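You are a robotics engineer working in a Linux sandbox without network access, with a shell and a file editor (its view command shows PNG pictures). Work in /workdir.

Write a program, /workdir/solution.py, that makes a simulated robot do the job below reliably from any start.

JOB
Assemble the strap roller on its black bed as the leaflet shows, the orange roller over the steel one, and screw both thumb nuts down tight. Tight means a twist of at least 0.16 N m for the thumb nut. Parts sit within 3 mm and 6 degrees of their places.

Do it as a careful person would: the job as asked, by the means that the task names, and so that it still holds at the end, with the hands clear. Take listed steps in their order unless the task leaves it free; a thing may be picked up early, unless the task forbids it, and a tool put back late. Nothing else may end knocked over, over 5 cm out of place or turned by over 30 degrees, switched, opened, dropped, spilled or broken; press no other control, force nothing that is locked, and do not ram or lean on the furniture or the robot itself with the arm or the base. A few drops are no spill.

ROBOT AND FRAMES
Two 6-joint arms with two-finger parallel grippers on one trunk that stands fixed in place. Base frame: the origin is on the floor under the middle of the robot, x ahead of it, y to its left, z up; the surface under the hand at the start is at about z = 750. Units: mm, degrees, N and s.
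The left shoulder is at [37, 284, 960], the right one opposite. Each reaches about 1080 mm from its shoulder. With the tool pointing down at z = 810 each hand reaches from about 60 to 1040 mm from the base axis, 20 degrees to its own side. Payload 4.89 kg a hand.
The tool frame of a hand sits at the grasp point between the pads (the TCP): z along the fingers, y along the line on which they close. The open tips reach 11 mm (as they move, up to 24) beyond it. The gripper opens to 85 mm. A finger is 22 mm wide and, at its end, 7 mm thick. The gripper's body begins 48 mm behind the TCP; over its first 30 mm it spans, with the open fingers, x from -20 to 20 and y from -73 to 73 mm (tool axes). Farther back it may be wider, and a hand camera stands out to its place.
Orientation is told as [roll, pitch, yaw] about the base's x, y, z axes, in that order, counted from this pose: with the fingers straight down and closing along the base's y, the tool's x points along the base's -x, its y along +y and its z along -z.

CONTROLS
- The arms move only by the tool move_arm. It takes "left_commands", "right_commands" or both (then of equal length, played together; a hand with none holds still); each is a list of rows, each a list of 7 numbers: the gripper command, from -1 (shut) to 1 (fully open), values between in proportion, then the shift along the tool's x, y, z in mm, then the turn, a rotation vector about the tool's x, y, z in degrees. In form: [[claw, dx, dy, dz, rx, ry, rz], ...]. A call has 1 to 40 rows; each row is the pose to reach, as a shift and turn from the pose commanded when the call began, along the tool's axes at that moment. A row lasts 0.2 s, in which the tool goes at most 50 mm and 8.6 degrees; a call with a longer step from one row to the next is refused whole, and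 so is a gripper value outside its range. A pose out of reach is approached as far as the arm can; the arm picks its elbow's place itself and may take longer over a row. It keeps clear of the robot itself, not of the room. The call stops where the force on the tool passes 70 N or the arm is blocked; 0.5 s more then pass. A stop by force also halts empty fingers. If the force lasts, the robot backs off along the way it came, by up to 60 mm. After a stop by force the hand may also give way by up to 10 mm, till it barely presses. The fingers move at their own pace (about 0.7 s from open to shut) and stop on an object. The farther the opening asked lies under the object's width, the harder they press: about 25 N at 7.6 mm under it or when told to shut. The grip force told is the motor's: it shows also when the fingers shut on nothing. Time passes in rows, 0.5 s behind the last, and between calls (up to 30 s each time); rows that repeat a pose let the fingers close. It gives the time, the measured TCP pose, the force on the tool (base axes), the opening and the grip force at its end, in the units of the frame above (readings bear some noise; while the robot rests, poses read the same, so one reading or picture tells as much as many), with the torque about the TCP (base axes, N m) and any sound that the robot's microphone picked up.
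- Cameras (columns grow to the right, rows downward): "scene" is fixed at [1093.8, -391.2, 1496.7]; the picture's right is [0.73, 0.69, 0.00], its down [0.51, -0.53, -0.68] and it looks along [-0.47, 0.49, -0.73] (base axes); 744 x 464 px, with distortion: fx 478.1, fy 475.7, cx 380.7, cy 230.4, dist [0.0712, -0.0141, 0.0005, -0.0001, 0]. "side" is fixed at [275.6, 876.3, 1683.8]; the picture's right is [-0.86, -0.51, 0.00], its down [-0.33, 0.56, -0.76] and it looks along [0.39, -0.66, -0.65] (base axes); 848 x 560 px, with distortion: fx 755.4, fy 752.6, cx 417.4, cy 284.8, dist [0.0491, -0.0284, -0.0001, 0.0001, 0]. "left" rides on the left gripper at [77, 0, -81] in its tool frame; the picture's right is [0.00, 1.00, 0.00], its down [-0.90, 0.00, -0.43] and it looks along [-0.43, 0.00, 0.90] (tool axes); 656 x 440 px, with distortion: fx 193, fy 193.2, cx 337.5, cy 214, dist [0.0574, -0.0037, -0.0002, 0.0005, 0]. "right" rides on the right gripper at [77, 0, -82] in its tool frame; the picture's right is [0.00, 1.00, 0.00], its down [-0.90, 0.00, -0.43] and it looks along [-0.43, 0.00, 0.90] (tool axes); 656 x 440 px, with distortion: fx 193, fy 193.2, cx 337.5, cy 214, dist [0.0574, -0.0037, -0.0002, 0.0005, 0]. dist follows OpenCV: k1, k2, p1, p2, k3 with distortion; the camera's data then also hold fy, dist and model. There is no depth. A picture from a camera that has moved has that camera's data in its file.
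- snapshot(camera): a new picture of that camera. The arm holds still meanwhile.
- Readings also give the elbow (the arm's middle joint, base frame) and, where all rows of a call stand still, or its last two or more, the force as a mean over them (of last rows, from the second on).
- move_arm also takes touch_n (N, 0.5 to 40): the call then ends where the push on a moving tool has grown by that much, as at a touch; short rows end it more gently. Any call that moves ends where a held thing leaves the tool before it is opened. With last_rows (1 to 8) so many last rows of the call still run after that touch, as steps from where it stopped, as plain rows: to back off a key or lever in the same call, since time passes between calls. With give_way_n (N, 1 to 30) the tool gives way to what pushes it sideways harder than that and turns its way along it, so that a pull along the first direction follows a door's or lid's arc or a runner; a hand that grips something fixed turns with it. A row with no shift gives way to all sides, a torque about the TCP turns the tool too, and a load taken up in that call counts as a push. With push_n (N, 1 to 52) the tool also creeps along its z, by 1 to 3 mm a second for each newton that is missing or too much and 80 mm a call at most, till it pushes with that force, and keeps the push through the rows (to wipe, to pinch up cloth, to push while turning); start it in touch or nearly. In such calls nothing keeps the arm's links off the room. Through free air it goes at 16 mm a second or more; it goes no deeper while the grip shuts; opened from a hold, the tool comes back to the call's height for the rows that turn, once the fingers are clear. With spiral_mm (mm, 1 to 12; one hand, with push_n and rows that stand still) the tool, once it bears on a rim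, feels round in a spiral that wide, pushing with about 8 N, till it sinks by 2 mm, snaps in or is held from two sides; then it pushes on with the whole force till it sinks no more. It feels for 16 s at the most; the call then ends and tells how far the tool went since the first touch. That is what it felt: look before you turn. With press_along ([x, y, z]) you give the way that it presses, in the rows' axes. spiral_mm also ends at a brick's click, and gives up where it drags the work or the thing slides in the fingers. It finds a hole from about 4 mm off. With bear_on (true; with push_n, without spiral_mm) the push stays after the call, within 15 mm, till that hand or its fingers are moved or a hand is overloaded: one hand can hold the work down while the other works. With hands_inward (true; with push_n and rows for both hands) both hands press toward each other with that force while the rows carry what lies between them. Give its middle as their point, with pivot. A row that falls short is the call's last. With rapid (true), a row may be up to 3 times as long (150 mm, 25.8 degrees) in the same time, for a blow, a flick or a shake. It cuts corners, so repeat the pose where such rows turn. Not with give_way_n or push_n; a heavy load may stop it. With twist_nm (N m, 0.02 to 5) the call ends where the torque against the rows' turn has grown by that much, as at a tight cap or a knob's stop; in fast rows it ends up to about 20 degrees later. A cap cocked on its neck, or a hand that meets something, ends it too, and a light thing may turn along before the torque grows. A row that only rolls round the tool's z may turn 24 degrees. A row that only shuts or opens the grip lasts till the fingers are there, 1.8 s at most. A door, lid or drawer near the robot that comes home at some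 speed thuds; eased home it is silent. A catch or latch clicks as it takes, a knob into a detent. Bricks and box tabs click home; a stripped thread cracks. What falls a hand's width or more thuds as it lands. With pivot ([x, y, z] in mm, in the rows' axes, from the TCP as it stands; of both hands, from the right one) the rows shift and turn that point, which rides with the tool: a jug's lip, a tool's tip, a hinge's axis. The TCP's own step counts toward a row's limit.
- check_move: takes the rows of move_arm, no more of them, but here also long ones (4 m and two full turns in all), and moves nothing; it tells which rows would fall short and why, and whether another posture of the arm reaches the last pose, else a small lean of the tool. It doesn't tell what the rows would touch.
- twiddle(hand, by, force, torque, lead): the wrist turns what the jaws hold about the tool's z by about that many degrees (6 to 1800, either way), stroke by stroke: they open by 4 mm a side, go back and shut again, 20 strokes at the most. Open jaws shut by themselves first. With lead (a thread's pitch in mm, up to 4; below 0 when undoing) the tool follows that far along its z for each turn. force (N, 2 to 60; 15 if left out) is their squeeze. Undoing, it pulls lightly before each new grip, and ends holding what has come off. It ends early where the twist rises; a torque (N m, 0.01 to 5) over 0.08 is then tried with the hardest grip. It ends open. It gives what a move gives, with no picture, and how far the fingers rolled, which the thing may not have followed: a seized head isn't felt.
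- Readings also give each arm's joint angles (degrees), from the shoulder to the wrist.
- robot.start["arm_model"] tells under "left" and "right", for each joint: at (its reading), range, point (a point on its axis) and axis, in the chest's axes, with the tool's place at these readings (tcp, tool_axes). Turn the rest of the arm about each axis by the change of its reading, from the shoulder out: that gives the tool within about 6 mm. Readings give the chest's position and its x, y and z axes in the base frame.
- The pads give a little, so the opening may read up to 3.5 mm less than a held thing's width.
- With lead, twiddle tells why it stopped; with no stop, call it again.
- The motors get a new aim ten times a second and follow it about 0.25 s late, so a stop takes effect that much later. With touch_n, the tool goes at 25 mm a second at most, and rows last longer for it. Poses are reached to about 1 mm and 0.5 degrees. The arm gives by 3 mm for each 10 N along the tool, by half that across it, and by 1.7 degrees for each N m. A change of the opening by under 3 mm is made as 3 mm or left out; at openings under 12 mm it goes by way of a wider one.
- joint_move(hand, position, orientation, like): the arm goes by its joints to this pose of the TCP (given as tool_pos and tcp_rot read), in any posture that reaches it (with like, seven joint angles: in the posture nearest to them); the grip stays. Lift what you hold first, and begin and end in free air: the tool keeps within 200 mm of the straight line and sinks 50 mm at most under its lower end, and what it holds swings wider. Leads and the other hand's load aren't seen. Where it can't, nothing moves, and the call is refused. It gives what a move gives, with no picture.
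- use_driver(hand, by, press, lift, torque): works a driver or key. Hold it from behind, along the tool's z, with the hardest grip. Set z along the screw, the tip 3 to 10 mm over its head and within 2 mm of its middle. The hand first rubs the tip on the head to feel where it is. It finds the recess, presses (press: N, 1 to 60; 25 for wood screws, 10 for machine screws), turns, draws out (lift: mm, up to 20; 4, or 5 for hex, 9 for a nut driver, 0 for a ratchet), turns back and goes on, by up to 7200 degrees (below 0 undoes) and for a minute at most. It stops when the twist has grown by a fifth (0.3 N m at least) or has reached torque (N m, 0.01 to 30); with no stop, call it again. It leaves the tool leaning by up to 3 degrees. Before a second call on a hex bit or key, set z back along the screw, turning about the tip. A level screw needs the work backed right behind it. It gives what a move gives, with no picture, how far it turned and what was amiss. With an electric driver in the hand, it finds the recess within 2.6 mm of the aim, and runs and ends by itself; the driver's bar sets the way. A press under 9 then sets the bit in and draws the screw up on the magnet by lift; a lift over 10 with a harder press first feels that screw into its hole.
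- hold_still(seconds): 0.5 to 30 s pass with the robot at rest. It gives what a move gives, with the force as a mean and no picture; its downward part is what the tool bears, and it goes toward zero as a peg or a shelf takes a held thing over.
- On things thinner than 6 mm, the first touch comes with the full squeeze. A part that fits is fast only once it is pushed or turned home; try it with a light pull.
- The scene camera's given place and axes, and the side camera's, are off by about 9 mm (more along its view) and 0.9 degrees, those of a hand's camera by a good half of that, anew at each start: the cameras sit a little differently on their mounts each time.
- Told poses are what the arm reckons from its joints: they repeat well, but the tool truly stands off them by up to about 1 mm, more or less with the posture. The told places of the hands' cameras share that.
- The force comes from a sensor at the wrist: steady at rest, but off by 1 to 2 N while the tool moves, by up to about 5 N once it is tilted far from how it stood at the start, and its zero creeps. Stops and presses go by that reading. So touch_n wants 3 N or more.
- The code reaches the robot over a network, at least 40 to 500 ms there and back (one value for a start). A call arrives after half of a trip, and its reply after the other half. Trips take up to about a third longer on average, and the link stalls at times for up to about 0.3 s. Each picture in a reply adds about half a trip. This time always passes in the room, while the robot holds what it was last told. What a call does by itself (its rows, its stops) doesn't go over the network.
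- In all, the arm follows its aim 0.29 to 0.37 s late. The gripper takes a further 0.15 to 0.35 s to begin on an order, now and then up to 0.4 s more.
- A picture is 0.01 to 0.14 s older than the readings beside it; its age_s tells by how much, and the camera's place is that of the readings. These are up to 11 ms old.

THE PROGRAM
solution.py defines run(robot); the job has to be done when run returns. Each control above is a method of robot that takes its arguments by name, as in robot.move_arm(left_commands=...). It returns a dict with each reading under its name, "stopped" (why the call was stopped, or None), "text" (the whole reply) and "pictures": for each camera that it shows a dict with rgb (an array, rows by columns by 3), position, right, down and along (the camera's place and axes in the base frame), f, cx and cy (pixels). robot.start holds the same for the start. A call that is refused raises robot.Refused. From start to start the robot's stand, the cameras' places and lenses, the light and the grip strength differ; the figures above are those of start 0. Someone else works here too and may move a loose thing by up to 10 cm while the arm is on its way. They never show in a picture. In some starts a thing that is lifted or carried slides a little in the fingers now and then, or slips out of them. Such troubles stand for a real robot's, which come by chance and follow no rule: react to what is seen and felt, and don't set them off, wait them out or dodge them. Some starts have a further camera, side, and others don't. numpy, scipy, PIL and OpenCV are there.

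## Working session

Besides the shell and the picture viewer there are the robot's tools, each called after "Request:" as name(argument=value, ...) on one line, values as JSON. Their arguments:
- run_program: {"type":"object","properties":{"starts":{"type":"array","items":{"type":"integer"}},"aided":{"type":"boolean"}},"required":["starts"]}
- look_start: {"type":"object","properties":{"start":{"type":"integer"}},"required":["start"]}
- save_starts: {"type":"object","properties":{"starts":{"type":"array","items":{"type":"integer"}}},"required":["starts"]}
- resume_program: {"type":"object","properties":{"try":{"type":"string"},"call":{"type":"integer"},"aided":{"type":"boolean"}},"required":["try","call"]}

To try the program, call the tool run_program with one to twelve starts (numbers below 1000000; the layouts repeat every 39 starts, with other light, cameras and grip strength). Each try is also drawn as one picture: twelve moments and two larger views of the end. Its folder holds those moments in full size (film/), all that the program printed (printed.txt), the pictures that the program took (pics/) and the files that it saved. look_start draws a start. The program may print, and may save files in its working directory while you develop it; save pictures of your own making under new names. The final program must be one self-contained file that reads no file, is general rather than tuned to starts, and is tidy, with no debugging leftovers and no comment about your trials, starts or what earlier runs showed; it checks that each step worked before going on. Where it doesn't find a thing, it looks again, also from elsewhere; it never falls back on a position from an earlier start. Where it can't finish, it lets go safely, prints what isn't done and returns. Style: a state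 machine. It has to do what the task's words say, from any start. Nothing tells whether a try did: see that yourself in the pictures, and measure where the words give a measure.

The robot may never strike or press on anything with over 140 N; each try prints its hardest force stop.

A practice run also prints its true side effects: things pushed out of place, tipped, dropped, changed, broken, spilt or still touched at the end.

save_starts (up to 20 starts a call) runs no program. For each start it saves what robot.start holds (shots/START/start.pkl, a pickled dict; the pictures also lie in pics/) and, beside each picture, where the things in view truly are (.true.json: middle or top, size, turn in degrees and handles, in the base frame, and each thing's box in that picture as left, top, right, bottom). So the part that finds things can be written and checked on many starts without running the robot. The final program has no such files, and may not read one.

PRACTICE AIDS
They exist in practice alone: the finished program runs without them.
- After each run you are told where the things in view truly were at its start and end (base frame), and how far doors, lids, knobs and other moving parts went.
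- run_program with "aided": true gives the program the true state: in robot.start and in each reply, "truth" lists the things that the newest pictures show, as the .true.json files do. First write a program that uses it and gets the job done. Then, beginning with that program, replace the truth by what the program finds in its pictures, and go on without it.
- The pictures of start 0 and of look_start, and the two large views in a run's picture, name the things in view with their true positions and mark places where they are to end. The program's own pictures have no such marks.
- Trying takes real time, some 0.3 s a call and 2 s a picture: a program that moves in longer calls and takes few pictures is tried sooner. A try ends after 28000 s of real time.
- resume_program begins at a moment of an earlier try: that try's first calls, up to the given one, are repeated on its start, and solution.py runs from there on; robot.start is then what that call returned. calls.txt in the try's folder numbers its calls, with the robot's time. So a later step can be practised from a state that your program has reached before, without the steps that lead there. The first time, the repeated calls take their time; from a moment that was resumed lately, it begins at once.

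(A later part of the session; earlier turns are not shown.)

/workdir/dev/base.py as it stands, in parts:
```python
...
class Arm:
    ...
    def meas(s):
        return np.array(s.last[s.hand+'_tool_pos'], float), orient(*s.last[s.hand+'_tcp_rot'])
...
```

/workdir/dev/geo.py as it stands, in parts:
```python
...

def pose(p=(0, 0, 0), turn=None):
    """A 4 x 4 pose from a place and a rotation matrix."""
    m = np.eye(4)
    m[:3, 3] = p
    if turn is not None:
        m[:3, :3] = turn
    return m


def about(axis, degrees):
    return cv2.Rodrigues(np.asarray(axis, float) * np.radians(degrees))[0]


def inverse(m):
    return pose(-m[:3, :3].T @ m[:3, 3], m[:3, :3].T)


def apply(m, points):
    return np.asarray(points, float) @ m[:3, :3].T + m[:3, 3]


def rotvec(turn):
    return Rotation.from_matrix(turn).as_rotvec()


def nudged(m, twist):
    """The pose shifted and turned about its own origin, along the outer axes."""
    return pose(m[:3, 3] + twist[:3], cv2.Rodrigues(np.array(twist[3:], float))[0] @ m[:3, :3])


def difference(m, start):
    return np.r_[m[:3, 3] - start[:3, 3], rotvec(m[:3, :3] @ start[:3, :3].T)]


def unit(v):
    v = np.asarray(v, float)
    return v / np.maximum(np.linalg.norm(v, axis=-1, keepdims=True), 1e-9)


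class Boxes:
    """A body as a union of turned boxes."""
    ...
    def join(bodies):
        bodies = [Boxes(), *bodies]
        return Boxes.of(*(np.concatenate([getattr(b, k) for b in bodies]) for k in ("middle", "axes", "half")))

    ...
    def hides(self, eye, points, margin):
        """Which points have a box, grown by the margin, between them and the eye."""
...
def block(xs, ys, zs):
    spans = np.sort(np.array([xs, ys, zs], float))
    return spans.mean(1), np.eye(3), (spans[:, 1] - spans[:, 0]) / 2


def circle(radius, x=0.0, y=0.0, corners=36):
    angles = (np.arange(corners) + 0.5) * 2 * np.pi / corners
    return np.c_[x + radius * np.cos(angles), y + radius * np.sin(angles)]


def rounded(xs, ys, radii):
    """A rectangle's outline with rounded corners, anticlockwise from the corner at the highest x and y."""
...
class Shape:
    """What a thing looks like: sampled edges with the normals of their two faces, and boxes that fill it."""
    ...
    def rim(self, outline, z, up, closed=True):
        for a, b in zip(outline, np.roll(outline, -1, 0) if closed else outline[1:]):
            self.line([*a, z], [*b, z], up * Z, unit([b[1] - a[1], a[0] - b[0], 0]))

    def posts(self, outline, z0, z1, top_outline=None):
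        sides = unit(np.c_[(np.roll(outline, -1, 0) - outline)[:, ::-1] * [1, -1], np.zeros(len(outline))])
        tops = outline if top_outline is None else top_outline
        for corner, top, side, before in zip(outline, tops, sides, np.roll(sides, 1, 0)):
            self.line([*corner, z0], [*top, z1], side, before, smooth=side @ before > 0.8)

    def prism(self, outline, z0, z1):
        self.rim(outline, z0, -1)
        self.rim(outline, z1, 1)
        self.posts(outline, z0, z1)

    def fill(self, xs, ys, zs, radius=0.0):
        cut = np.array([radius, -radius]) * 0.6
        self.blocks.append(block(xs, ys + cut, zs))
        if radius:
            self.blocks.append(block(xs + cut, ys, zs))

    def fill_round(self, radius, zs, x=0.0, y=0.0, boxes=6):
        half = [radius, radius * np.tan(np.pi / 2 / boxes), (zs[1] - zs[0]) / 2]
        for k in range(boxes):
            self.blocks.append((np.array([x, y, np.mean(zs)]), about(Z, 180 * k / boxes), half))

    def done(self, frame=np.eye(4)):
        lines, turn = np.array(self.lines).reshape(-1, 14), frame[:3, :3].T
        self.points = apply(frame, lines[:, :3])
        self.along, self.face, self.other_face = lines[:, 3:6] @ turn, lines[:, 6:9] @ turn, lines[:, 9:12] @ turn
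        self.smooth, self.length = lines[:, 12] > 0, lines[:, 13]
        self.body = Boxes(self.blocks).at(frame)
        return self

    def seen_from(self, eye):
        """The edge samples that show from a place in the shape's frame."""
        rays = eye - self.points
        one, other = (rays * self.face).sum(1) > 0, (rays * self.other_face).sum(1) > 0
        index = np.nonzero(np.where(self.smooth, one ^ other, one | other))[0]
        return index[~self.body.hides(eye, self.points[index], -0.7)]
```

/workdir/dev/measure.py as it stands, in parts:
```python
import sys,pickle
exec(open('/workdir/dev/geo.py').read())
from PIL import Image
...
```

View /workdir/v/a.png

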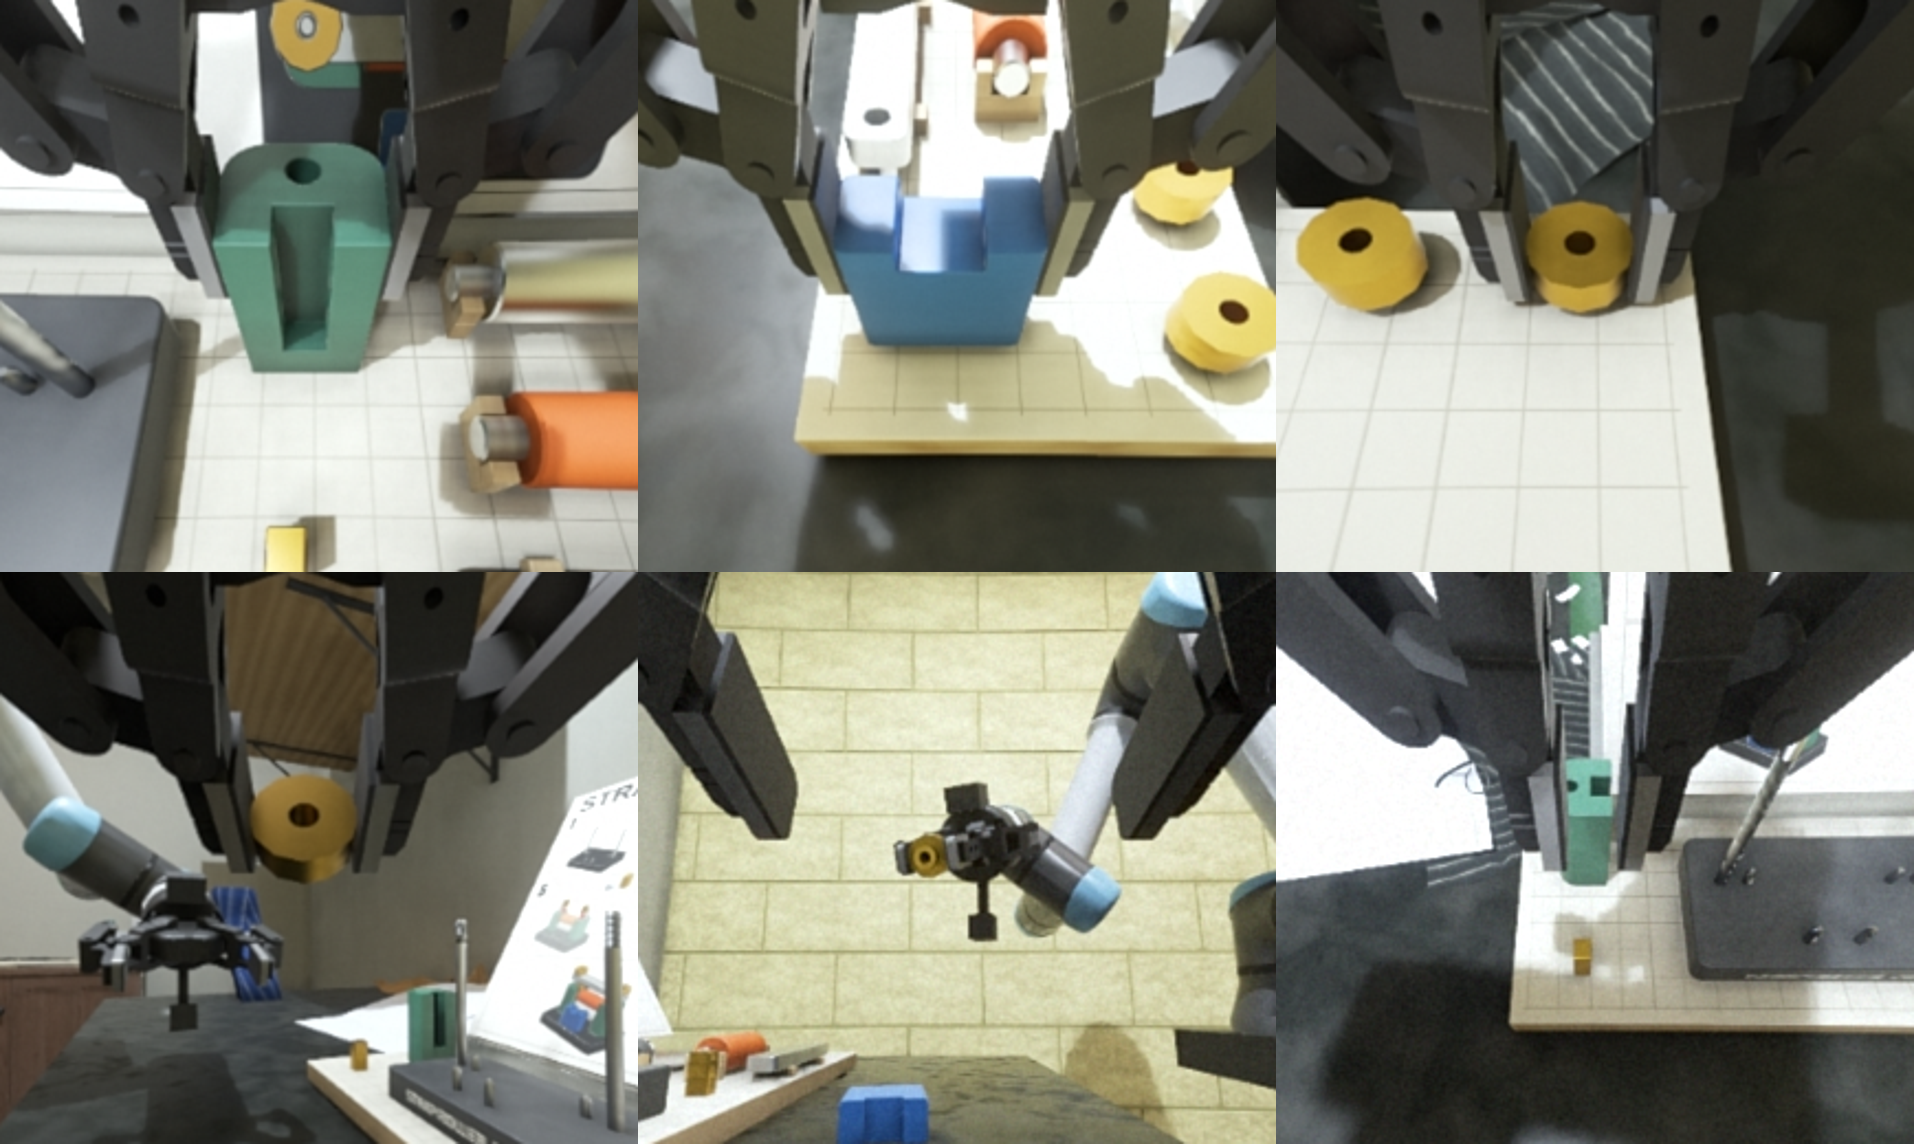

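```bash
mkdir -p /workdir/src; cd /workdir; 
python3 - <<'EOF'
s=open('dev/geo.py').read()
head='''"""Assembles the strap roller in the leaflet's order and tightens its thumb nuts.

The hand cameras are calibrated on the bed, and every part is found by matching the edges of its model to their
pictures. Hand, grip and path are planned for reach and clearance. A state machine picks each part, measures it in
the fingers, lowers it by touch, checks its seat, and searches for it again if it was moved or lost.
Lengths are in mm, angles in degrees unless they are part of a twist, and poses are 4 x 4 matrices.
"""
from dataclasses import dataclass, field
from functools import lru_cache
from itertools import product

import cv2
import numpy as np
from scipy.spatial.transform import Rotation

X, Y, Z = np.eye(3)


# ---------------------------------------------------------------- geometry

'''
open('src/p1_geo.py','w').write(head+s[s.index('def pose('):])
EOF
cat > src/p2_models.py <<'EOF'


# ---------------------------------------------------------------- the kit

TABLE_Z = 750.0
BOARD_THICK, BED_TOP, STUD_TOP = 24.0, 24.0, 144.0
BOARD_X, BOARD_Y = (-75.0, 84.5), (-425.0, 195.0)
BED_X, BED_Y = (-47.5, 47.5), (-81.5, 81.5)
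STUD_X, STUD_Y = 12.0, 61.0


def bed_shape():
    """The origin lies on the board, under the middle of the bed."""
    shape = Shape(4.0)
    outline = rounded(BED_X, BED_Y, 7)
    shape.rim(outline, BED_TOP, 1)
    shape.fill(BED_X, BED_Y, (0, BED_TOP))
    shape.spacing = 3.0
    for side in (1, -1):
        stud, tip = circle(4, STUD_X, side * STUD_Y), circle(3, STUD_X, side * STUD_Y, 12)
        shape.posts(stud, BED_TOP + 4, STUD_TOP - 2.5)
        shape.rim(tip, STUD_TOP - 0.2, 1)
        shape.fill_round(4, (BED_TOP, STUD_TOP), STUD_X, side * STUD_Y, 2)
        for x, y in ((STUD_X, 45 * side), (-30, 15 * side)):
            shape.fill((x - 3, x + 3), (y - 3, y + 3), (BED_TOP, BED_TOP + 12))
    return shape.done()


def board_shape():
    """The project board in the bed's frame, with the table, the parts' cradles and the leaflet on its stand."""
    shape = Shape(8.0)
    shape.rim(rounded(BOARD_X, BOARD_Y, 0), 0, 1)
    shape.fill(BOARD_X, BOARD_Y, (-BOARD_THICK, 0))
    shape.fill((-900, 900), (-1200, 1200), (-100, -BOARD_THICK))
    for side in (1, -1):
        for x in (-3, 57):
            ys = -235 + side * np.array([37.0, 47.0])
            shape.fill((x - 14, x + 14), ys, (0, 11))
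            shape.fill((x - 14, x - 8), ys, (0, 22))
            shape.fill((x + 8, x + 14), ys, (0, 22))
        shape.fill((-72, -38), -245 + side * np.array([37.0, 47.0]), (0, 7))
    shape.fill((85, 270), (-290, 140), (-BOARD_THICK, 22))
    lean = about(Y, 36.1)
    shape.blocks.append((np.array([177, -75, 158]) + 4 * lean[:, 0], lean, [6, 212, 165]))
    return shape.done()


def cheek_shape():
    shape = Shape()
    outline = rounded((-20.9, 20.9), (-16.9, 16.9), (12, 12, 0, 0))
    slot = [[-7.6, -16.9], [-7.6, -4.5], [7.6, -4.5], [7.6, -16.9]]
    shape.rim(outline, -36.9, -1)
    shape.posts(outline, -36.9, 36.8)
    shape.rim(np.vstack([outline[:-1], slot, outline[-1:]]), 36.8, 1)
    shape.rim(circle(4.6, 0, 7, 16)[::-1], 36.8, 1)
    shape.rim(circle(4.6, 0, 7, 16)[::-1], -36.9, -1)
    shape.line([-7.6, -16.9, -18], [7.6, -16.9, -18], -Y, Z)
    for side in (1, -1):
        shape.line([7.6 * side, -16.9, -18], [7.6 * side, -16.9, 36.8], -Y, -side * X)
        shape.fill((7.6 * side, 21 * side), (-17, 8), (-37, 37))
    shape.fill((-13, 13), (-4.5, 17), (-37, 37))
    shape.fill((-17.5, 17.5), (-4.5, 13.5), (-37, 37))
    shape.fill((-21, 21), (-17, 0), (-37, -18))
    return shape.done()


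def roller_shape():
    shape = Shape()
    shape.prism(circle(15, corners=48), -35, 35)
    shape.fill_round(15, (-35, 35))
    shape.fill_round(7, (-48.5, 48.5), boxes=3)
    for side in (1, -1):
        shape.posts(circle(7), 35 * side, 48 * side)
        shape.rim(circle(7, corners=20), 48 * side, side)
    return shape.done(pose(turn=about(X, 90)))


def pad_shape():
    shape = Shape(1.5)
    shape.prism(rounded((-6.8, 6.8), (-5.3, 5.3), 0), -13.85, 13.85)
    shape.fill((-7, 7), (-5.5, 5.5), (-14, 14))
    return shape.done()


def bridge_shape():
    shape = Shape(2.5)
    shape.prism(rounded((-11.8, 11.8), (-73.8, 73.8), 5.8), -5.9, 5.9)
    shape.fill((-12, 12), (-74, 74), (-6, 6), 5)
    for side, up in product((1, -1), repeat=2):
        shape.rim(circle(5, 0, STUD_Y * side, 16)[::-1], 5.9 * up, up)
    return shape.done()


def nut_shape():
    shape = Shape()
    shape.prism(circle(15, corners=12), -3, 8.4)
    shape.rim(circle(9, corners=24), -8.4, -1)
    shape.posts(circle(9, corners=24), -8.4, -3)
    shape.rim(circle(4.2, corners=16)[::-1], 8.4, 1)
    shape.rim(circle(4.2, corners=16)[::-1], -8.4, -1)
    shape.fill_round(14.5, (-3, 8.5))
    shape.fill_round(9, (-8.5, -3), boxes=4)
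    return shape.done()


def guide_shape():
    shape = Shape()
    outline = rounded((-12.8, 12.8), (-25.8, 25.8), 2.8)
    shape.rim(outline, -23.4, -1)
    shape.posts(outline, -23.4, 23.3)
    shape.fill((-13, 13), (-26, 26), (-23.5, 16.3), 2.5)
    for side in (1, -1):
        shape.rim(side * rounded((-12.8, 12.8), (11.1, 25.8), (2.8, 2.8, 0, 0)), 23.3, 1)
        shape.rim(circle(3.5, 0, 15 * side, 12)[::-1], -23.4, -1)
        shape.line([12.8 * side, -11.1, 16.3], [12.8 * side, 11.1, 16.3], side * X, Z)
        shape.fill((-13, 13), (11.1 * side, 26 * side), (0, 23.5), 2.5)
        for end in (1, -1):
            shape.line([12.8 * side, 11.1 * end, 16.3], [12.8 * side, 11.1 * end, 23.3], side * X, -end * Y)
    return shape.done()


@dataclass(eq=False)
class Kind:
    """A sort of part, with the origin in its middle and z up as it is mounted."""
    shape: Shape
    colour: str
    rests: list = field(default_factory=list)   # (turn, height of the origin, turn about the vertical that repeats it)
    alike: list = field(default_factory=list)   # turns that leave it the same
    jaws: list = field(default_factory=list)    # (closing axis, width, points to grip, lengths the tips pass them by)


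LEVEL = np.eye(3)
HALF_TURNS = [LEVEL, about(Z, 180), about(X, 180), about(Y, 180)]
ROLLER = dict(shape=roller_shape(), rests=[(LEVEL, 19.0, 180), (LEVEL, 15.0, 180)],
              alike=[about(Y, a) @ h for a in range(0, 360, 6) for h in HALF_TURNS[:2]],
              jaws=[(X, 30.0, [(0, 0, 0), (0, 12, 0), (0, -12, 0)], (10, 6))])
BED = Kind(bed_shape(), "black", [(LEVEL, 0.0, 360)])
BOARD = Kind(board_shape(), "")
STEEL, RUBBER = Kind(colour="grey", **ROLLER), Kind(colour="orange", **ROLLER)
CHEEK = Kind(cheek_shape(), "green",
             [(LEVEL, 37.0, 360), (about(X, 90), 17.0, 360), (about(X, -90), 17.0, 360), (about(Y, 90), 21.0, 360),
              (about(Y, -90), 21.0, 360), (about(X, 180), 37.0, 360)], [LEVEL],
             [(X, 42.0, [(0, -4, 20), (0, -4, 0), (0, -4, -20)], (14, 8)),
              (Y, 34.0, [(0, 0, 20), (0, 0, 0), (0, 0, -20)], (14, 8))])
PAD = Kind(pad_shape(), "brass", [(LEVEL, 14.0, 180), (about(X, 90), 5.5, 180), (about(Y, 90), 7.0, 180)], HALF_TURNS,
           [(X, 14.0, [(0, 0, 6), (0, 0, 0)], (6, 3)), (Y, 11.0, [(0, 0, 6), (0, 0, 0)], (6, 3))])
BRIDGE = Kind(bridge_shape(), "grey", [(LEVEL, 14.0, 180), (LEVEL, 6.0, 180), (about(Y, 90), 12.0, 180)], HALF_TURNS,
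              [(X, 24.0, [(0, 0, 0), (0, 18, 0), (0, -18, 0)], (9, 4)), (Z, 12.0, [(0, 0, 0)], (6,))])
NUT = Kind(nut_shape(), "brass", [(LEVEL, 8.5, 30), (about(X, 180), 8.5, 30), (about(Y, 90), 14.5, 360)],
           [about(Z, a) for a in range(0, 360, 30)], [(X, 29.0, [(0, 0, 2.5)], (8.5, 4))])
GUIDE = Kind(guide_shape(), "blue",
             [(LEVEL, 23.5, 180), (about(Y, 90), 13.0, 360), (about(X, 90), 26.0, 360), (about(X, 180), 23.5, 180)],
             HALF_TURNS[:2], [(Y, 52.0, [(0, 0, 8), (0, 0, -6)], (14, 7)), (X, 26.0, [(0, 0, 4)], (10, 6))])


@dataclass(eq=False)
class Step:
    """One part's place in the leaflet: its seat in the bed's frame, and how far above that it first meets its guides."""
    name: str
    kind: Kind
    seat: np.ndarray
    entry: float


STEPS = [
    Step("left cheek", CHEEK, pose([STUD_X, 54, 61]), 120),
    Step("right cheek", CHEEK, pose([STUD_X, -54, 61], about(Z, 180)), 120),
    Step("steel roller", STEEL, pose([STUD_X, 0, 50]), 63),
    Step("orange roller", RUBBER, pose([STUD_X, 0, 80]), 33),
    Step("left pressure pad", PAD, pose([STUD_X, 43, 101]), 11),
    Step("right pressure pad", PAD, pose([STUD_X, -43, 101]), 11),
    Step("bridge bar", BRIDGE, pose([STUD_X, 0, 121]), 29),
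    Step("left thumb nut", NUT, pose([STUD_X, STUD_Y, 135.5]), 17),
    Step("right thumb nut", NUT, pose([STUD_X, -STUD_Y, 135.5]), 17),
    Step("strap guide", GUIDE, pose([-30, 0, 47.5]), 13),
]


@dataclass(eq=False)
class Thing:
    """Something in the room. Its pose is None while it is not found, and in the tool's frame while it is held."""
    kind: Kind
    pose: np.ndarray = None
    holder: object = None
    step: Step = None

    def place(self, tool=None):
        if self.holder is None:
            return self.pose
        return (self.holder.tool if tool is None else tool) @ self.pose


def bodies(things):
    return Boxes.join([t.kind.shape.body.at(t.pose) for t in things if t.pose is not None and t.holder is None])


# ---------------------------------------------------------------- the robot's shape

FULL_OPENING = 85.0
DOWN = np.diag([-1.0, 1.0, -1.0])
UPPER_ARM, FOREARM, SIDE_OFFSET, WRIST_OFFSET, HAND_LENGTH = 425.0, 392.0, 134.0, 100.0, 242.0


def tip_length(opening):
    """How far the finger tips reach beyond the TCP."""
    return np.sqrt(57.5 ** 2 - (opening / 2 - 5.5) ** 2) - 33.0


def beam(a, b, across, half_width, half_thickness):
    a, b = np.array(a, float), np.array(b, float)
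    along = unit(b - a)
    return ((a + b) / 2, np.column_stack([across, np.cross(along, across), along]),
            [half_width, half_thickness, np.linalg.norm(b - a) / 2])


@lru_cache(maxsize=None)
def hand_body(opening, camera=True):
    """The gripper in its tool frame."""
    tip, half, shut = tip_length(opening), opening / 2, 1 - opening / FULL_OPENING
    blocks = [block((-20, 20), (-45, 45), (-100, -62)), block((-38, 38), (-38, 38), (-290, -95)),
              block((-60, -35), (-24, 24), (-132, -78))]
    for s in (1, -1):
        blocks += [block((-11, 11), (s * half, s * (half + 7.5)), (tip - 38, tip)),
                   block((-11, 11), (s * half, s * (half + 12)), (tip - 38, tip - 14)),
                   block((-13.5, 13.5), (s * (half + 1), s * (half + 16)), (tip - 50, tip - 35)),
                   beam((0, s * (half + 8), tip - 40), (0, s * (half + 28), tip - 52), X, 13.5, 7),
                   beam((0, s * (half + 25), tip - 46), (0, s * (62 - 7 * shut), 24 * shut - 93), X, 14, 7.5),
                   beam((0, s * 13, -77), (0, s * (half + 7.7), tip - 40), X, 19.5, 6.5)]
    if camera:
        blocks += [(np.array([83.0, 0, -94]), about(Y, -25.5), [17, 17, 17]), block((35, 80), (-8, 8), (-130, -95))]
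    return Boxes(blocks)
EOF
cat > src/p3_vision.py <<'EOF'


# ---------------------------------------------------------------- seeing

ARM_ERROR = np.array([0.6, 0.6, 0.5, 0.002, 0.002, 0.002])
MOUNT_ERROR = np.array([5, 5, 6, 0.012, 0.012, 0.012])
ON_A_SURFACE = np.array([8, 8, 0.3, 0.002, 0.002, 0.2])
ANY_WAY = np.array([6, 6, 6, 0.15, 0.15, 0.15])
FINE = (1.5, 1.0, 0.8, 0.7, 0.6)
COARSE = (4, 3, 2.2) + FINE
DIRECTIONS = 8


def camera_pose(picture):
    u, _, v = np.linalg.svd(np.column_stack([picture["right"], picture["down"], picture["along"]]))
    return pose(picture["position"], u @ v)


def ramp(values, low, high):
    return np.clip((values - low) / (high - low), 0, 1)


def colour_share(rgb, colour):
    """How well pixels fit a part's colour, from 0 to 1, in light from deep shade to glare."""
    r, g, b = np.moveaxis(rgb, -1, 0)
    top = np.maximum(np.maximum(r, g), b) + 10
    if colour == "green":
        return ramp((g - r) / top, 0.0, 0.12) * ramp((g - b) / top, -0.04, 0.02)
    if colour == "blue":
        return ramp((b - r) / top, 0.1, 0.3) * ramp((b - g) / top, -0.04, 0.03)
    if colour == "orange":
        return ramp((r - b) / top, 0.25, 0.45) * ramp((r - g) / (r - b + 10).clip(1), 0.3, 0.45)
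    if colour == "brass":
        return (ramp((r - b) / top, 0.25, 0.5) * ramp((r - g) / (r - b + 10).clip(1), 0.55, 0.42)
                * ramp((r - g) / top, -0.12, -0.03))
    grey = ramp((top - 10 - np.minimum(np.minimum(r, g), b)) / top, 0.6, 0.4)
    return grey * ramp(top, 230, 170) if colour == "black" else grey


class View:
    """A picture of a hand's camera. Its fix is the twist from the told pose of the tool to the true one."""

    def __init__(self, hand, picture):
        self.hand, self.opening = hand, round(hand.opening)
        self.image = cv2.GaussianBlur(picture["rgb"].astype(np.float32), (0, 0), 0.7)
        self.focal = np.array([picture["f"], picture.get("fy", picture["f"])])
        self.centre = np.array([picture["cx"], picture["cy"]])
        self.distortion = np.array(picture.get("dist", np.zeros(5)), float)
        self.told = camera_pose(picture) @ inverse(hand.told_mount)
        self.fix = np.zeros(6)
        self.maps = {}

    @property
    def tool(self):
        return nudged(self.told, self.fix)

    @property
    def camera(self):
        return self.tool @ self.hand.mount

    def project(self, points):
        """Pixels of points, their derivatives by the points, and which of them lie well inside the picture."""
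        camera = self.camera
        local = (points - camera[:3, 3]) @ camera[:3, :3]
        depth = np.maximum(local[:, 2:], 1.0)
        flat = local[:, :2] / depth
        x, y = flat.T
        k1, k2, p1, p2, k3 = self.distortion
        r = np.minimum(x * x + y * y, 4.0)
        swell = 1 + r * (k1 + r * (k2 + r * k3))
        skew = np.c_[2 * p1 * x * y + p2 * (r + 2 * x * x), p1 * (r + 2 * y * y) + 2 * p2 * x * y]
        pixels = (flat * swell[:, None] + skew) * self.focal + self.centre
        slope = (camera[:3, :2].T - flat[:, :, None] * camera[:3, 2]) * (self.focal * swell[:, None] / depth)[:, :, None]
        inside = (depth[:, 0] > 20) & (r < 2.5) & ((pixels > 8) & (pixels < np.array(self.image.shape[1::-1]) - 8)).all(1)
        return pixels, slope, inside

    def sample(self, pixels):
        pixels = pixels.astype(np.float32)
        return cv2.remap(self.image, pixels[..., 0], pixels[..., 1], cv2.INTER_CUBIC, borderMode=cv2.BORDER_REPLICATE)

    def showing(self, thing, scene):
        """The thing's edge samples that this picture shows, and their share of those that face the camera."""
        place, eye, shape = thing.place(self.tool), self.camera[:3, 3], thing.kind.shape
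        facing = shape.seen_from(apply(inverse(place), eye))
        points = apply(place, shape.points[facing])
        inside = self.project(points)[2] & (np.linalg.norm(points - eye, axis=1) < 650)
        index, points = facing[inside], points[inside]
        screens = [hand_body(self.opening, False).at(self.tool)]
        for other in scene:
            if other is not thing and other.pose is not None and other.holder in (None, self.hand):
                screens.append(other.kind.shape.body.at(other.place(self.tool)))
        index = index[~Boxes.join(screens).hides(eye, points, 0.8)]
        return index, len(index) / max(len(facing), 1)

    def match(self, thing, index, width):
        """Looks for edges across the thing's samples: their points, pixel gradients, offsets, support and lengths."""
        place, shape = thing.place(self.tool), thing.kind.shape
        points = apply(place, shape.points[index])
        pixels, slope, _ = self.project(points)
        along = (slope @ (shape.along[index] @ place[:3, :3].T)[:, :, None])[:, :, 0]
        length = np.minimum(np.linalg.norm(along, axis=1) * shape.length[index], 4.0)
        along = unit(along)
        across = along[:, ::-1] * [1, -1]
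        steps = np.arange(-int(5 * width) - 4, int(5 * width) + 5) / 2
        line = pixels[:, None] + across[:, None] * steps[:, None]
        before, middle, after = (self.sample(line + shift * along[:, None]) for shift in (-1, 0, 1))
        profile = (before + middle + after) / 3
        rise = np.linalg.norm(profile[:, 2:] - profile[:, :-2], axis=2)
        sideways = np.linalg.norm(after - before, axis=2)[:, 2:-2] / 2
        left, peak, right = rise[:, :-2], rise[:, 1:-1], rise[:, 2:]
        found = (peak > left) & (peak >= right)
        offsets = steps[2:-2] + found * 0.25 * (left - right) / np.minimum(left - 2 * peak + right, -1e-6)
        strength = np.maximum(peak - 1.5 * sideways, 0) * 160 / (profile[:, 2:-2].max(2) + 60)
        weights = found * strength / (strength + 10) * np.exp(-offsets ** 2 / (2 * width ** 2))
        support = weights.sum(1)
        offset = (weights * offsets).sum(1) / (support + 1e-9)
        return points, (across[:, None] @ slope)[:, 0], offset, support, length

    def colour_fit(self, thing, index):
        """How well the faces next to the thing's samples have its colour."""
        place, shape = thing.place(self.tool), thing.kind.shape
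        rays = unit(apply(inverse(place), self.camera[:3, 3]) - shape.points[index])
        faces = np.where(((rays * shape.face[index]).sum(1) < (rays * shape.other_face[index]).sum(1))[:, None],
                         shape.face[index], shape.other_face[index])
        pixels = self.project(apply(place, shape.points[index] - 2.5 * faces))[0]
        return colour_share(self.sample(pixels[None])[0], thing.kind.colour).mean()


def fit(views, scene, free, widths=FINE, used=None, arm_error=ARM_ERROR, calibrate=False):
    """Moves the views, the free things and, if asked, the camera mounts until the models' edges lie on the pictures'.

    free maps a thing to the spread of its present pose; used lists the things whose edges count.
    """
    used = [t for t in (scene if used is None else used) if t.pose is not None]
    hands = list({id(v.hand): v.hand for v in views}.values()) if calibrate else []
    column = {id(item): 6 * k for k, item in enumerate([*hands, *views, *free])}
    starts = {thing: thing.pose for thing in free}
    spread = np.concatenate([MOUNT_ERROR] * len(hands) + [arm_error] * len(views) + list(free.values()))
    for turn, width in enumerate(widths):
        if turn % 3 == 0:
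            shown = [(v, t, v.showing(t, scene)[0]) for v in views for t in used if t.holder in (None, v.hand)]
        errors = ([h.mount_error for h in hands] + [v.fix for v in views] + [difference(t.pose, starts[t]) for t in free])
        normal, pull = np.diag(spread ** -2.0), -np.concatenate(errors) / spread ** 2
        for view, thing, index in shown:
            if len(index) < 4:
                continue
            points, gradient, offset, support, length = view.match(thing, index, width)
            weight = support / (support + 0.15) * length / 3 / max(width, 0.7) ** 2

            def lever(frame, axes=LEVEL):
                return np.c_[gradient @ axes, np.cross(points - frame[:3, 3], gradient) @ axes]

            terms = {} if thing.holder else {id(view): -lever(view.tool)}
            if thing in free:
                terms[id(thing)] = lever(thing.place(view.tool), view.tool[:3, :3] if thing.holder else LEVEL)
            if calibrate:
                terms[id(view.hand)] = -lever(view.camera, view.camera[:3, :3])
            if terms:
                rows = np.hstack(list(terms.values()))
                at = np.concatenate([column[key] + np.arange(6) for key in terms])
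                normal[np.ix_(at, at)] += rows.T @ (rows * weight[:, None])
                pull[at] += rows.T @ (weight * offset)
        change = iter(np.linalg.solve(normal, pull).reshape(-1, 6))
        for hand in hands:
            hand.mount_error = hand.mount_error + next(change)
        for view in views:
            view.fix = view.fix + next(change)
        for thing in free:
            thing.pose = nudged(thing.pose, next(change))


def evidence(thing, views, scene):
    """How well the pictures bear out the thing's pose, from 0 to 1; None if none of them shows enough of it."""
    scores, weights = [], []
    for view in views:
        index, share = view.showing(thing, scene)
        if share > 0.25 and len(index) >= 12:
            *_, support, length = view.match(thing, index, 0.8)
            edges = np.average(support / (support + 0.15), weights=length)
            scores.append(edges * (0.4 + 0.6 * min(1.0, view.colour_fit(thing, index) / 0.6)))
            weights.append(length.sum() * share)
    return np.average(scores, weights=weights) if scores else None


def search_maps(view):
    """The picture without distortion, and per direction how near each pixel is to an edge that runs that way."""
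    if not view.maps:
        lens = np.array([[view.focal[0], 0, view.centre[0]], [0, view.focal[1], view.centre[1]], [0, 0, 1]])
        image = cv2.undistort(view.image, lens, view.distortion)
        dx, dy = (cv2.Sobel(image, cv2.CV_32F, *order) / 8 for order in ((1, 0), (0, 1)))
        cos, sin = (dx * dx - dy * dy).sum(2), (2 * dx * dy).sum(2)
        energy = np.hypot(cos, sin) + 1e-6
        strength = np.sqrt(energy) * 160 / (image.max(2) + 60)
        strength = strength ** 2 / (strength ** 2 + 8 ** 2)
        layers = []
        for angle in np.arange(DIRECTIONS) * 2 * np.pi / DIRECTIONS:
            layer = strength * ramp((cos * np.cos(angle) + sin * np.sin(angle)) / energy, 0.45, 0.9)
            layers.append(cv2.GaussianBlur(cv2.dilate(layer.astype(np.float32), np.ones((2, 2))), (0, 0), 0.7))
        view.maps = {"image": image, "edges": np.array(layers)}
    return view.maps


def pinhole_cells(view, points, shifts):
    """Flat pixel numbers in the search maps for all points under all shifts; 0 where they leave the picture."""
    camera = view.camera
    lens = np.array([[view.focal[0], 0, view.centre[0] + 0.5], [0, view.focal[1], view.centre[1] + 0.5], [0, 0, 1]])
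    to_pixels = camera[:3, :3] @ lens.T
    base, moved = ((points - camera[:3, 3]) @ to_pixels).astype(np.float32), (shifts @ to_pixels).astype(np.float32)
    scale = 1 / np.maximum(moved[:, None, 2] + base[:, 2], 10)
    u, v = (((moved[:, None, k] + base[:, k]) * scale).astype(np.int32) for k in (0, 1))
    rows, columns = view.image.shape[:2]
    return np.where((u > 0) & (u < columns) & (v > 0) & (v < rows), v * columns + u, 0)


def covered(view, things):
    """The pixels of the search maps that the hand and the given things take up."""
    mask = np.zeros(view.image.shape[:2], np.uint8)
    boxes = Boxes.join([hand_body(view.opening, False).at(view.tool), bodies(things)])
    signs = np.array(list(product((1, -1), repeat=3)))
    for middle, axes, half in zip(boxes.middle, boxes.axes, boxes.half):
        local = apply(inverse(view.camera), middle + (signs * (half + 0.5)) @ axes.T)
        if local[:, 2].min() > 5:
            corners = local[:, :2] / local[:, 2:] * view.focal + view.centre
            cv2.fillConvexPoly(mask, cv2.convexHull(np.round(corners).astype(np.int32)), 1)
    mask[0, 0] = 1
    return mask.astype(bool)


def candidates(kind, views, known, spots, turns, count):
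    """The poses that match the pictures best, coarsely, among all the given spots and (turn, height) pairs."""
    shape, layers = kind.shape, []
    middle = shape.points.mean(0)
    likely, seen = np.zeros(len(spots)), np.zeros(len(spots))
    for view in views:
        maps, hidden = search_maps(view), covered(view, known)
        colour = colour_share(maps["image"], kind.colour).astype(np.float32)
        layers.append((view, np.where(hidden, 0.3, maps["edges"]).astype(np.float32).ravel(),
                       np.where(hidden, 0.4, colour).ravel()))
        cells = pinhole_cells(view, np.outer([h for _, h in (turns[0], turns[-1])], Z) + middle[2] * Z, spots)
        near = cv2.dilate(cv2.blur(colour * ~hidden, (3, 3)), np.ones((5, 5))).ravel()
        likely += near[cells].max(1)
        seen += ~hidden.ravel()[cells].all(1)
    spots = spots[(seen > 0) & (likely > 0.3 * seen)]
    tiles = np.unique(np.floor(spots / 70), axis=0, return_inverse=True)[1].ravel()
    results = []
    for tile in np.unique(tiles):
        group = spots[tiles == tile]
        centre = group.mean(0)
        for turn, height in turns:
            place, total, weight = pose(centre + height * Z, turn), 0.0, 1e-9
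            for view, edges, colour in layers:
                eye = view.camera[:3, 3]
                if not view.project(centre[None])[2][0]:
                    continue
                index = shape.outline_from(tuple(np.round(unit(apply(inverse(place), eye)) * 8)))
                points = apply(place, shape.points[index])
                along = (view.project(points)[1] @ (shape.along[index] @ turn.T)[:, :, None])[:, :, 0]
                layer = np.round(np.arctan2(-along[:, 0], along[:, 1]) * DIRECTIONS / np.pi).astype(int) % DIRECTIONS
                inner = apply(place, (shape.points[index[::3]] + middle) / 2)
                cells = pinhole_cells(view, np.vstack([points, inner]), group - centre)
                score = edges[cells[:, :len(index)] + layer * colour.size].mean(1)
                closeness = np.linalg.norm(eye - centre) ** -2
                total = total + closeness * score * (0.4 + 0.6 * colour[cells[:, len(index):]].mean(1))
                weight += closeness
            if weight > 1e-9:
                best = np.argmax(total)
                results.append((total[best] / weight, pose(group[best] + height * Z, turn)))
    chosen = []
    for _, place in sorted(results, key=lambda result: -result[0]):
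        if all(mismatch(kind, place, other) > 6 for other in chosen):
            chosen.append(place)
            if len(chosen) == count:
                break
    return chosen


def nearest_alike(kind, place, turn):
    """The same pose of a symmetric part, told with the axes that are nearest to the given ones."""
    options = place[:3, :3] @ np.array(kind.alike or [LEVEL])
    return pose(place[:3, 3], options[np.argmax((options * turn).sum((1, 2)))])


def mismatch(kind, place, other):
    """The largest distance between matching points of a part in two poses."""
    points = kind.shape.points[::15]
    place = nearest_alike(kind, place, other[:3, :3])
    return np.linalg.norm(apply(place, points) - apply(other, points), axis=1).max()


def resting_turns(kind, rests, frame):
    """(turn, height) pairs for all headings of the given ways to rest."""
    step = np.degrees(3.5 / np.linalg.norm(kind.shape.points[:, :2], axis=1).max())
    return [(about(Z, heading) @ frame[:3, :3] @ turn, height) for turn, height, period in rests
            for heading in np.linspace(0, period, int(np.ceil(period / min(step, 15))), endpoint=False)]


def grid(xs, ys, step):
    return np.array([(x, y, 0.0) for x in np.arange(xs[0], xs[1] + 0.1, step) for y in np.arange(ys[0], ys[1] + 0.1, step)])


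def best_pose(thing, places, views, scene, spread):
    """Refines each pose against the pictures, and returns the best with its evidence. The thing keeps its own pose."""
    kept, best = thing.pose, (0.0, None)
    for place in places:
        thing.pose = place
        fixes = [view.fix for view in views]
        fit(views, scene, {thing: spread}, (2.5, 1.8, 1.3, 1.0, 0.8, 0.7), [thing], ARM_ERROR * 1e-3 + 1e-9) if False else None
        settle(thing, views, scene, spread)
        best = max(best, (evidence(thing, views, scene) or 0.0, thing.pose), key=lambda result: result[0])
    thing.pose = kept
    return best
EOF
python3 - <<'EOF'
import re
s=open('/workdir/src/p3_vision.py').read()
s=s.replace('''        fixes = [view.fix for view in views]
        fit(views, scene, {thing: spread}, (2.5, 1.8, 1.3, 1.0, 0.8, 0.7), [thing], ARM_ERROR * 1e-3 + 1e-9) if False else None
        settle(thing, views, scene, spread)
''','''        fit(views, scene, {thing: spread}, (2.5, 1.8, 1.3, 1.0, 0.8, 0.7), [thing], arm_error=None)
''')
s=s.replace('''    free maps a thing to the spread of its present pose; used lists the things whose edges count.
''','''    free maps a thing to the spread of its present pose; used lists the things whose edges count. Without an
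    arm_error the views stay as they are.
''')
s=s.replace('''    column = {id(item): 6 * k for k, item in enumerate([*hands, *views, *free])}''','''    moving = [] if arm_error is None else views
    column = {id(item): 6 * k for k, item in enumerate([*hands, *moving, *free])}''')
s=s.replace("[arm_error] * len(views)","[arm_error] * len(moving)").replace("([h.mount_error for h in hands] + [v.fix for v in views] + [difference(t.pose, starts[t]) for t in free])","[h.mount_error for h in hands] + [v.fix for v in moving] + [difference(t.pose, starts[t]) for t in free]")
s=s.replace("terms = {} if thing.holder else {id(view): -lever(view.tool)}","terms = {id(view): -lever(view.tool)} if moving and not thing.holder else {}")
s=s.replace("        for view in views:\n            view.fix = view.fix + next(change)","        for view in moving:\n            view.fix = view.fix + next(change)")
open('/workdir/src/p3_vision.py','w').write(s)
s=open('/workdir/src/p1_geo.py').read()
s+='''
    @lru_cache(maxsize=None)
    def outline_from(self, direction):
        """A few dozen samples, spread evenly over the edges that show from afar in a direction."""
        index = self.seen_from(260 * unit(direction))
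        lengths = np.cumsum(self.length[index] * np.linalg.norm(np.cross(self.along[index], unit(direction)), axis=1))
        return index[np.searchsorted(lengths, (np.arange(48) + 0.5) / 48 * lengths[-1])]
'''
open('/workdir/src/p1_geo.py','w').write(s)
EOF
cat > src/p4_hand.py <<'EOF'


# ---------------------------------------------------------------- moving

REACH_MARGIN = 4.0
WRIST_LIMIT = 166.0


class Trouble(Exception):
    """A step did not go as planned."""


class Lost(Trouble):
    """The part has left the fingers."""


def raised(place, height):
    return pose(place[:3, 3] + height * Z, place[:3, :3])


def backed(tool, distance):
    return tool @ pose(-distance * Z)


def lean_of(place, up=1):
    """The angle between a pose's z and the vertical."""
    return np.degrees(np.arccos(np.clip(up * place[2, 2], -1, 1)))


class Hand:
    """One arm: its geometry, its camera's mount and its commands. Its poses are true ones unless called told."""

    def __init__(self, robot, name):
        self.robot, self.name = robot, name
        self.side = 1 if name == "left" else -1
        model, chest = robot.start["arm_model"][name], np.array(robot.start["chest position"])
        self.shoulder = chest + model["point"][0]
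        self.read(robot.start)
        self.aim, self.asked = self.told, FULL_OPENING
        self.told_mount = inverse(self.told) @ camera_pose(robot.start["pictures"][name])
        self.mount_error, self.fix = np.zeros(6), np.zeros(6)
        self.held = None

    @property
    def mount(self):
        return self.told_mount @ nudged(np.eye(4), self.mount_error)

    @property
    def tool(self):
        return nudged(self.told, self.fix)

    def read(self, reply):
        turn = Rotation.from_euler("xyz", reply[self.name + "_tcp_rot"], degrees=True).as_matrix()
        self.told = pose(reply[self.name + "_tool_pos"], turn @ DOWN)
        self.opening = reply[self.name + "_opening"]
        self.force = np.array(reply[self.name + "_wrist_force"])
        self.torque = np.array(reply[self.name + "_ft_torque"])
        self.reply = reply

    def wrist(self, tool):
        """Where the hand's and the forearm's ends of the wrist are, and the arm's sideways axis."""
        near = tool[:3, 3] - HAND_LENGTH * tool[:3, 2]
        x, y = (near - self.shoulder)[:2]
        heading = np.arctan2(y, x) + self.side * np.arcsin(min(1.0, SIDE_OFFSET / np.hypot(x, y)))
        sideways = np.array([-np.sin(heading), np.cos(heading), 0])
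        z = tool[:3, 2]
        ahead = unit([-z[2] * sideways[1], z[2] * sideways[0], z[0] * sideways[1] - z[1] * sideways[0]])
        return near, near - WRIST_OFFSET * ahead, sideways

    def reach(self, tool):
        """How much farther the arm could stretch at this pose, and how far its last joint is turned."""
        near, far, sideways = self.wrist(tool)
        span = far - self.shoulder
        stretch = np.linalg.norm(span - (span @ sideways) * sideways)
        return UPPER_ARM + FOREARM - stretch, np.degrees(np.arctan2((far - near) @ tool[:3, 1], (far - near) @ tool[:3, 0]))

    def reaches(self, tool, margin=REACH_MARGIN):
        spare, roll = self.reach(tool)
        return spare >= margin and abs(roll) <= WRIST_LIMIT and lean_of(tool, -1) < 68

    def body(self, tool, opening):
        """The gripper, and where it leans far also the wrist."""
        gripper = hand_body(round(opening)).at(tool)
        if lean_of(tool, -1) < 20:
            return gripper
        near, far, sideways = self.wrist(tool)
        ahead = unit(near - far)
        return Boxes.join([gripper, Boxes([beam(near, far, sideways, 45, 45), beam(
            far - 55 * self.side * sideways, far + 180 * self.side * sideways, ahead, 50, 50)])])

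    def between(self, start, goal):
        """A function that gives the poses along a straight move; the wrist turns the way that its limits allow."""
        swings, spins = [], []
        for tool in (start, goal):
            axis = np.cross(-Z, tool[:3, 2])
            swings.append(unit(axis) * lean_of(tool, -1))
            upright = about(swings[-1], -1) @ tool[:3, :3] @ DOWN
            spins.append(np.degrees(np.arctan2(upright[1, 0], upright[0, 0])))
        rolled = self.reach(goal)[1] - self.reach(start)[1]
        spins[1] += 360 * np.round((rolled - spins[1] + spins[0]) / 360)

        def at(share):
            swing, spin, place = ((1 - share) * a + share * b for a, b in (swings, spins, (start[:3, 3], goal[:3, 3])))
            return pose(place, about(swing, 1) @ about(Z, spin) @ DOWN)

        return at, np.linalg.norm(goal[:3, 3] - start[:3, 3]), np.hypot(np.linalg.norm(swings[1] - swings[0]), spins[1] - spins[0])

    def play(self, tools, opening=None, **options):
        """Runs the poses as rows, and returns why the move was stopped, if it was."""
        self.asked = self.asked if opening is None else min(max(opening, 0.0), FULL_OPENING)
        tools = [nudged(tool, -self.fix) for tool in tools]
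        for first in range(0, len(tools), 40):
            chunk = tools[first:first + 40]
            steps = [inverse(self.aim) @ tool for tool in chunk]
            rows = [np.r_[2 * self.asked / FULL_OPENING - 1, s[:3, 3], np.degrees(rotvec(s[:3, :3]))].tolist() for s in steps]
            self.read(self.robot.move_arm(**{self.name + "_commands": rows}, **options))
            stopped, lag = self.reply["stopped"], difference(self.told, chunk[-1])
            astray = np.linalg.norm(lag[:3]) > 1.2 + 0.35 * np.linalg.norm(self.force) or np.linalg.norm(lag[3:]) > 0.02
            self.aim = self.told if stopped or astray or "push_n" in options else chunk[-1]
            self.check_grip()
            if stopped:
                return stopped
        return None

    def check_grip(self):
        left = "left the tool" in (self.reply["stopped"] or "")
        if self.held and (left or self.opening < min(width for _, width, *_ in self.held.kind.jaws) - 4):
            raise Lost("the part has left the fingers")

    @property
    def aimed(self):
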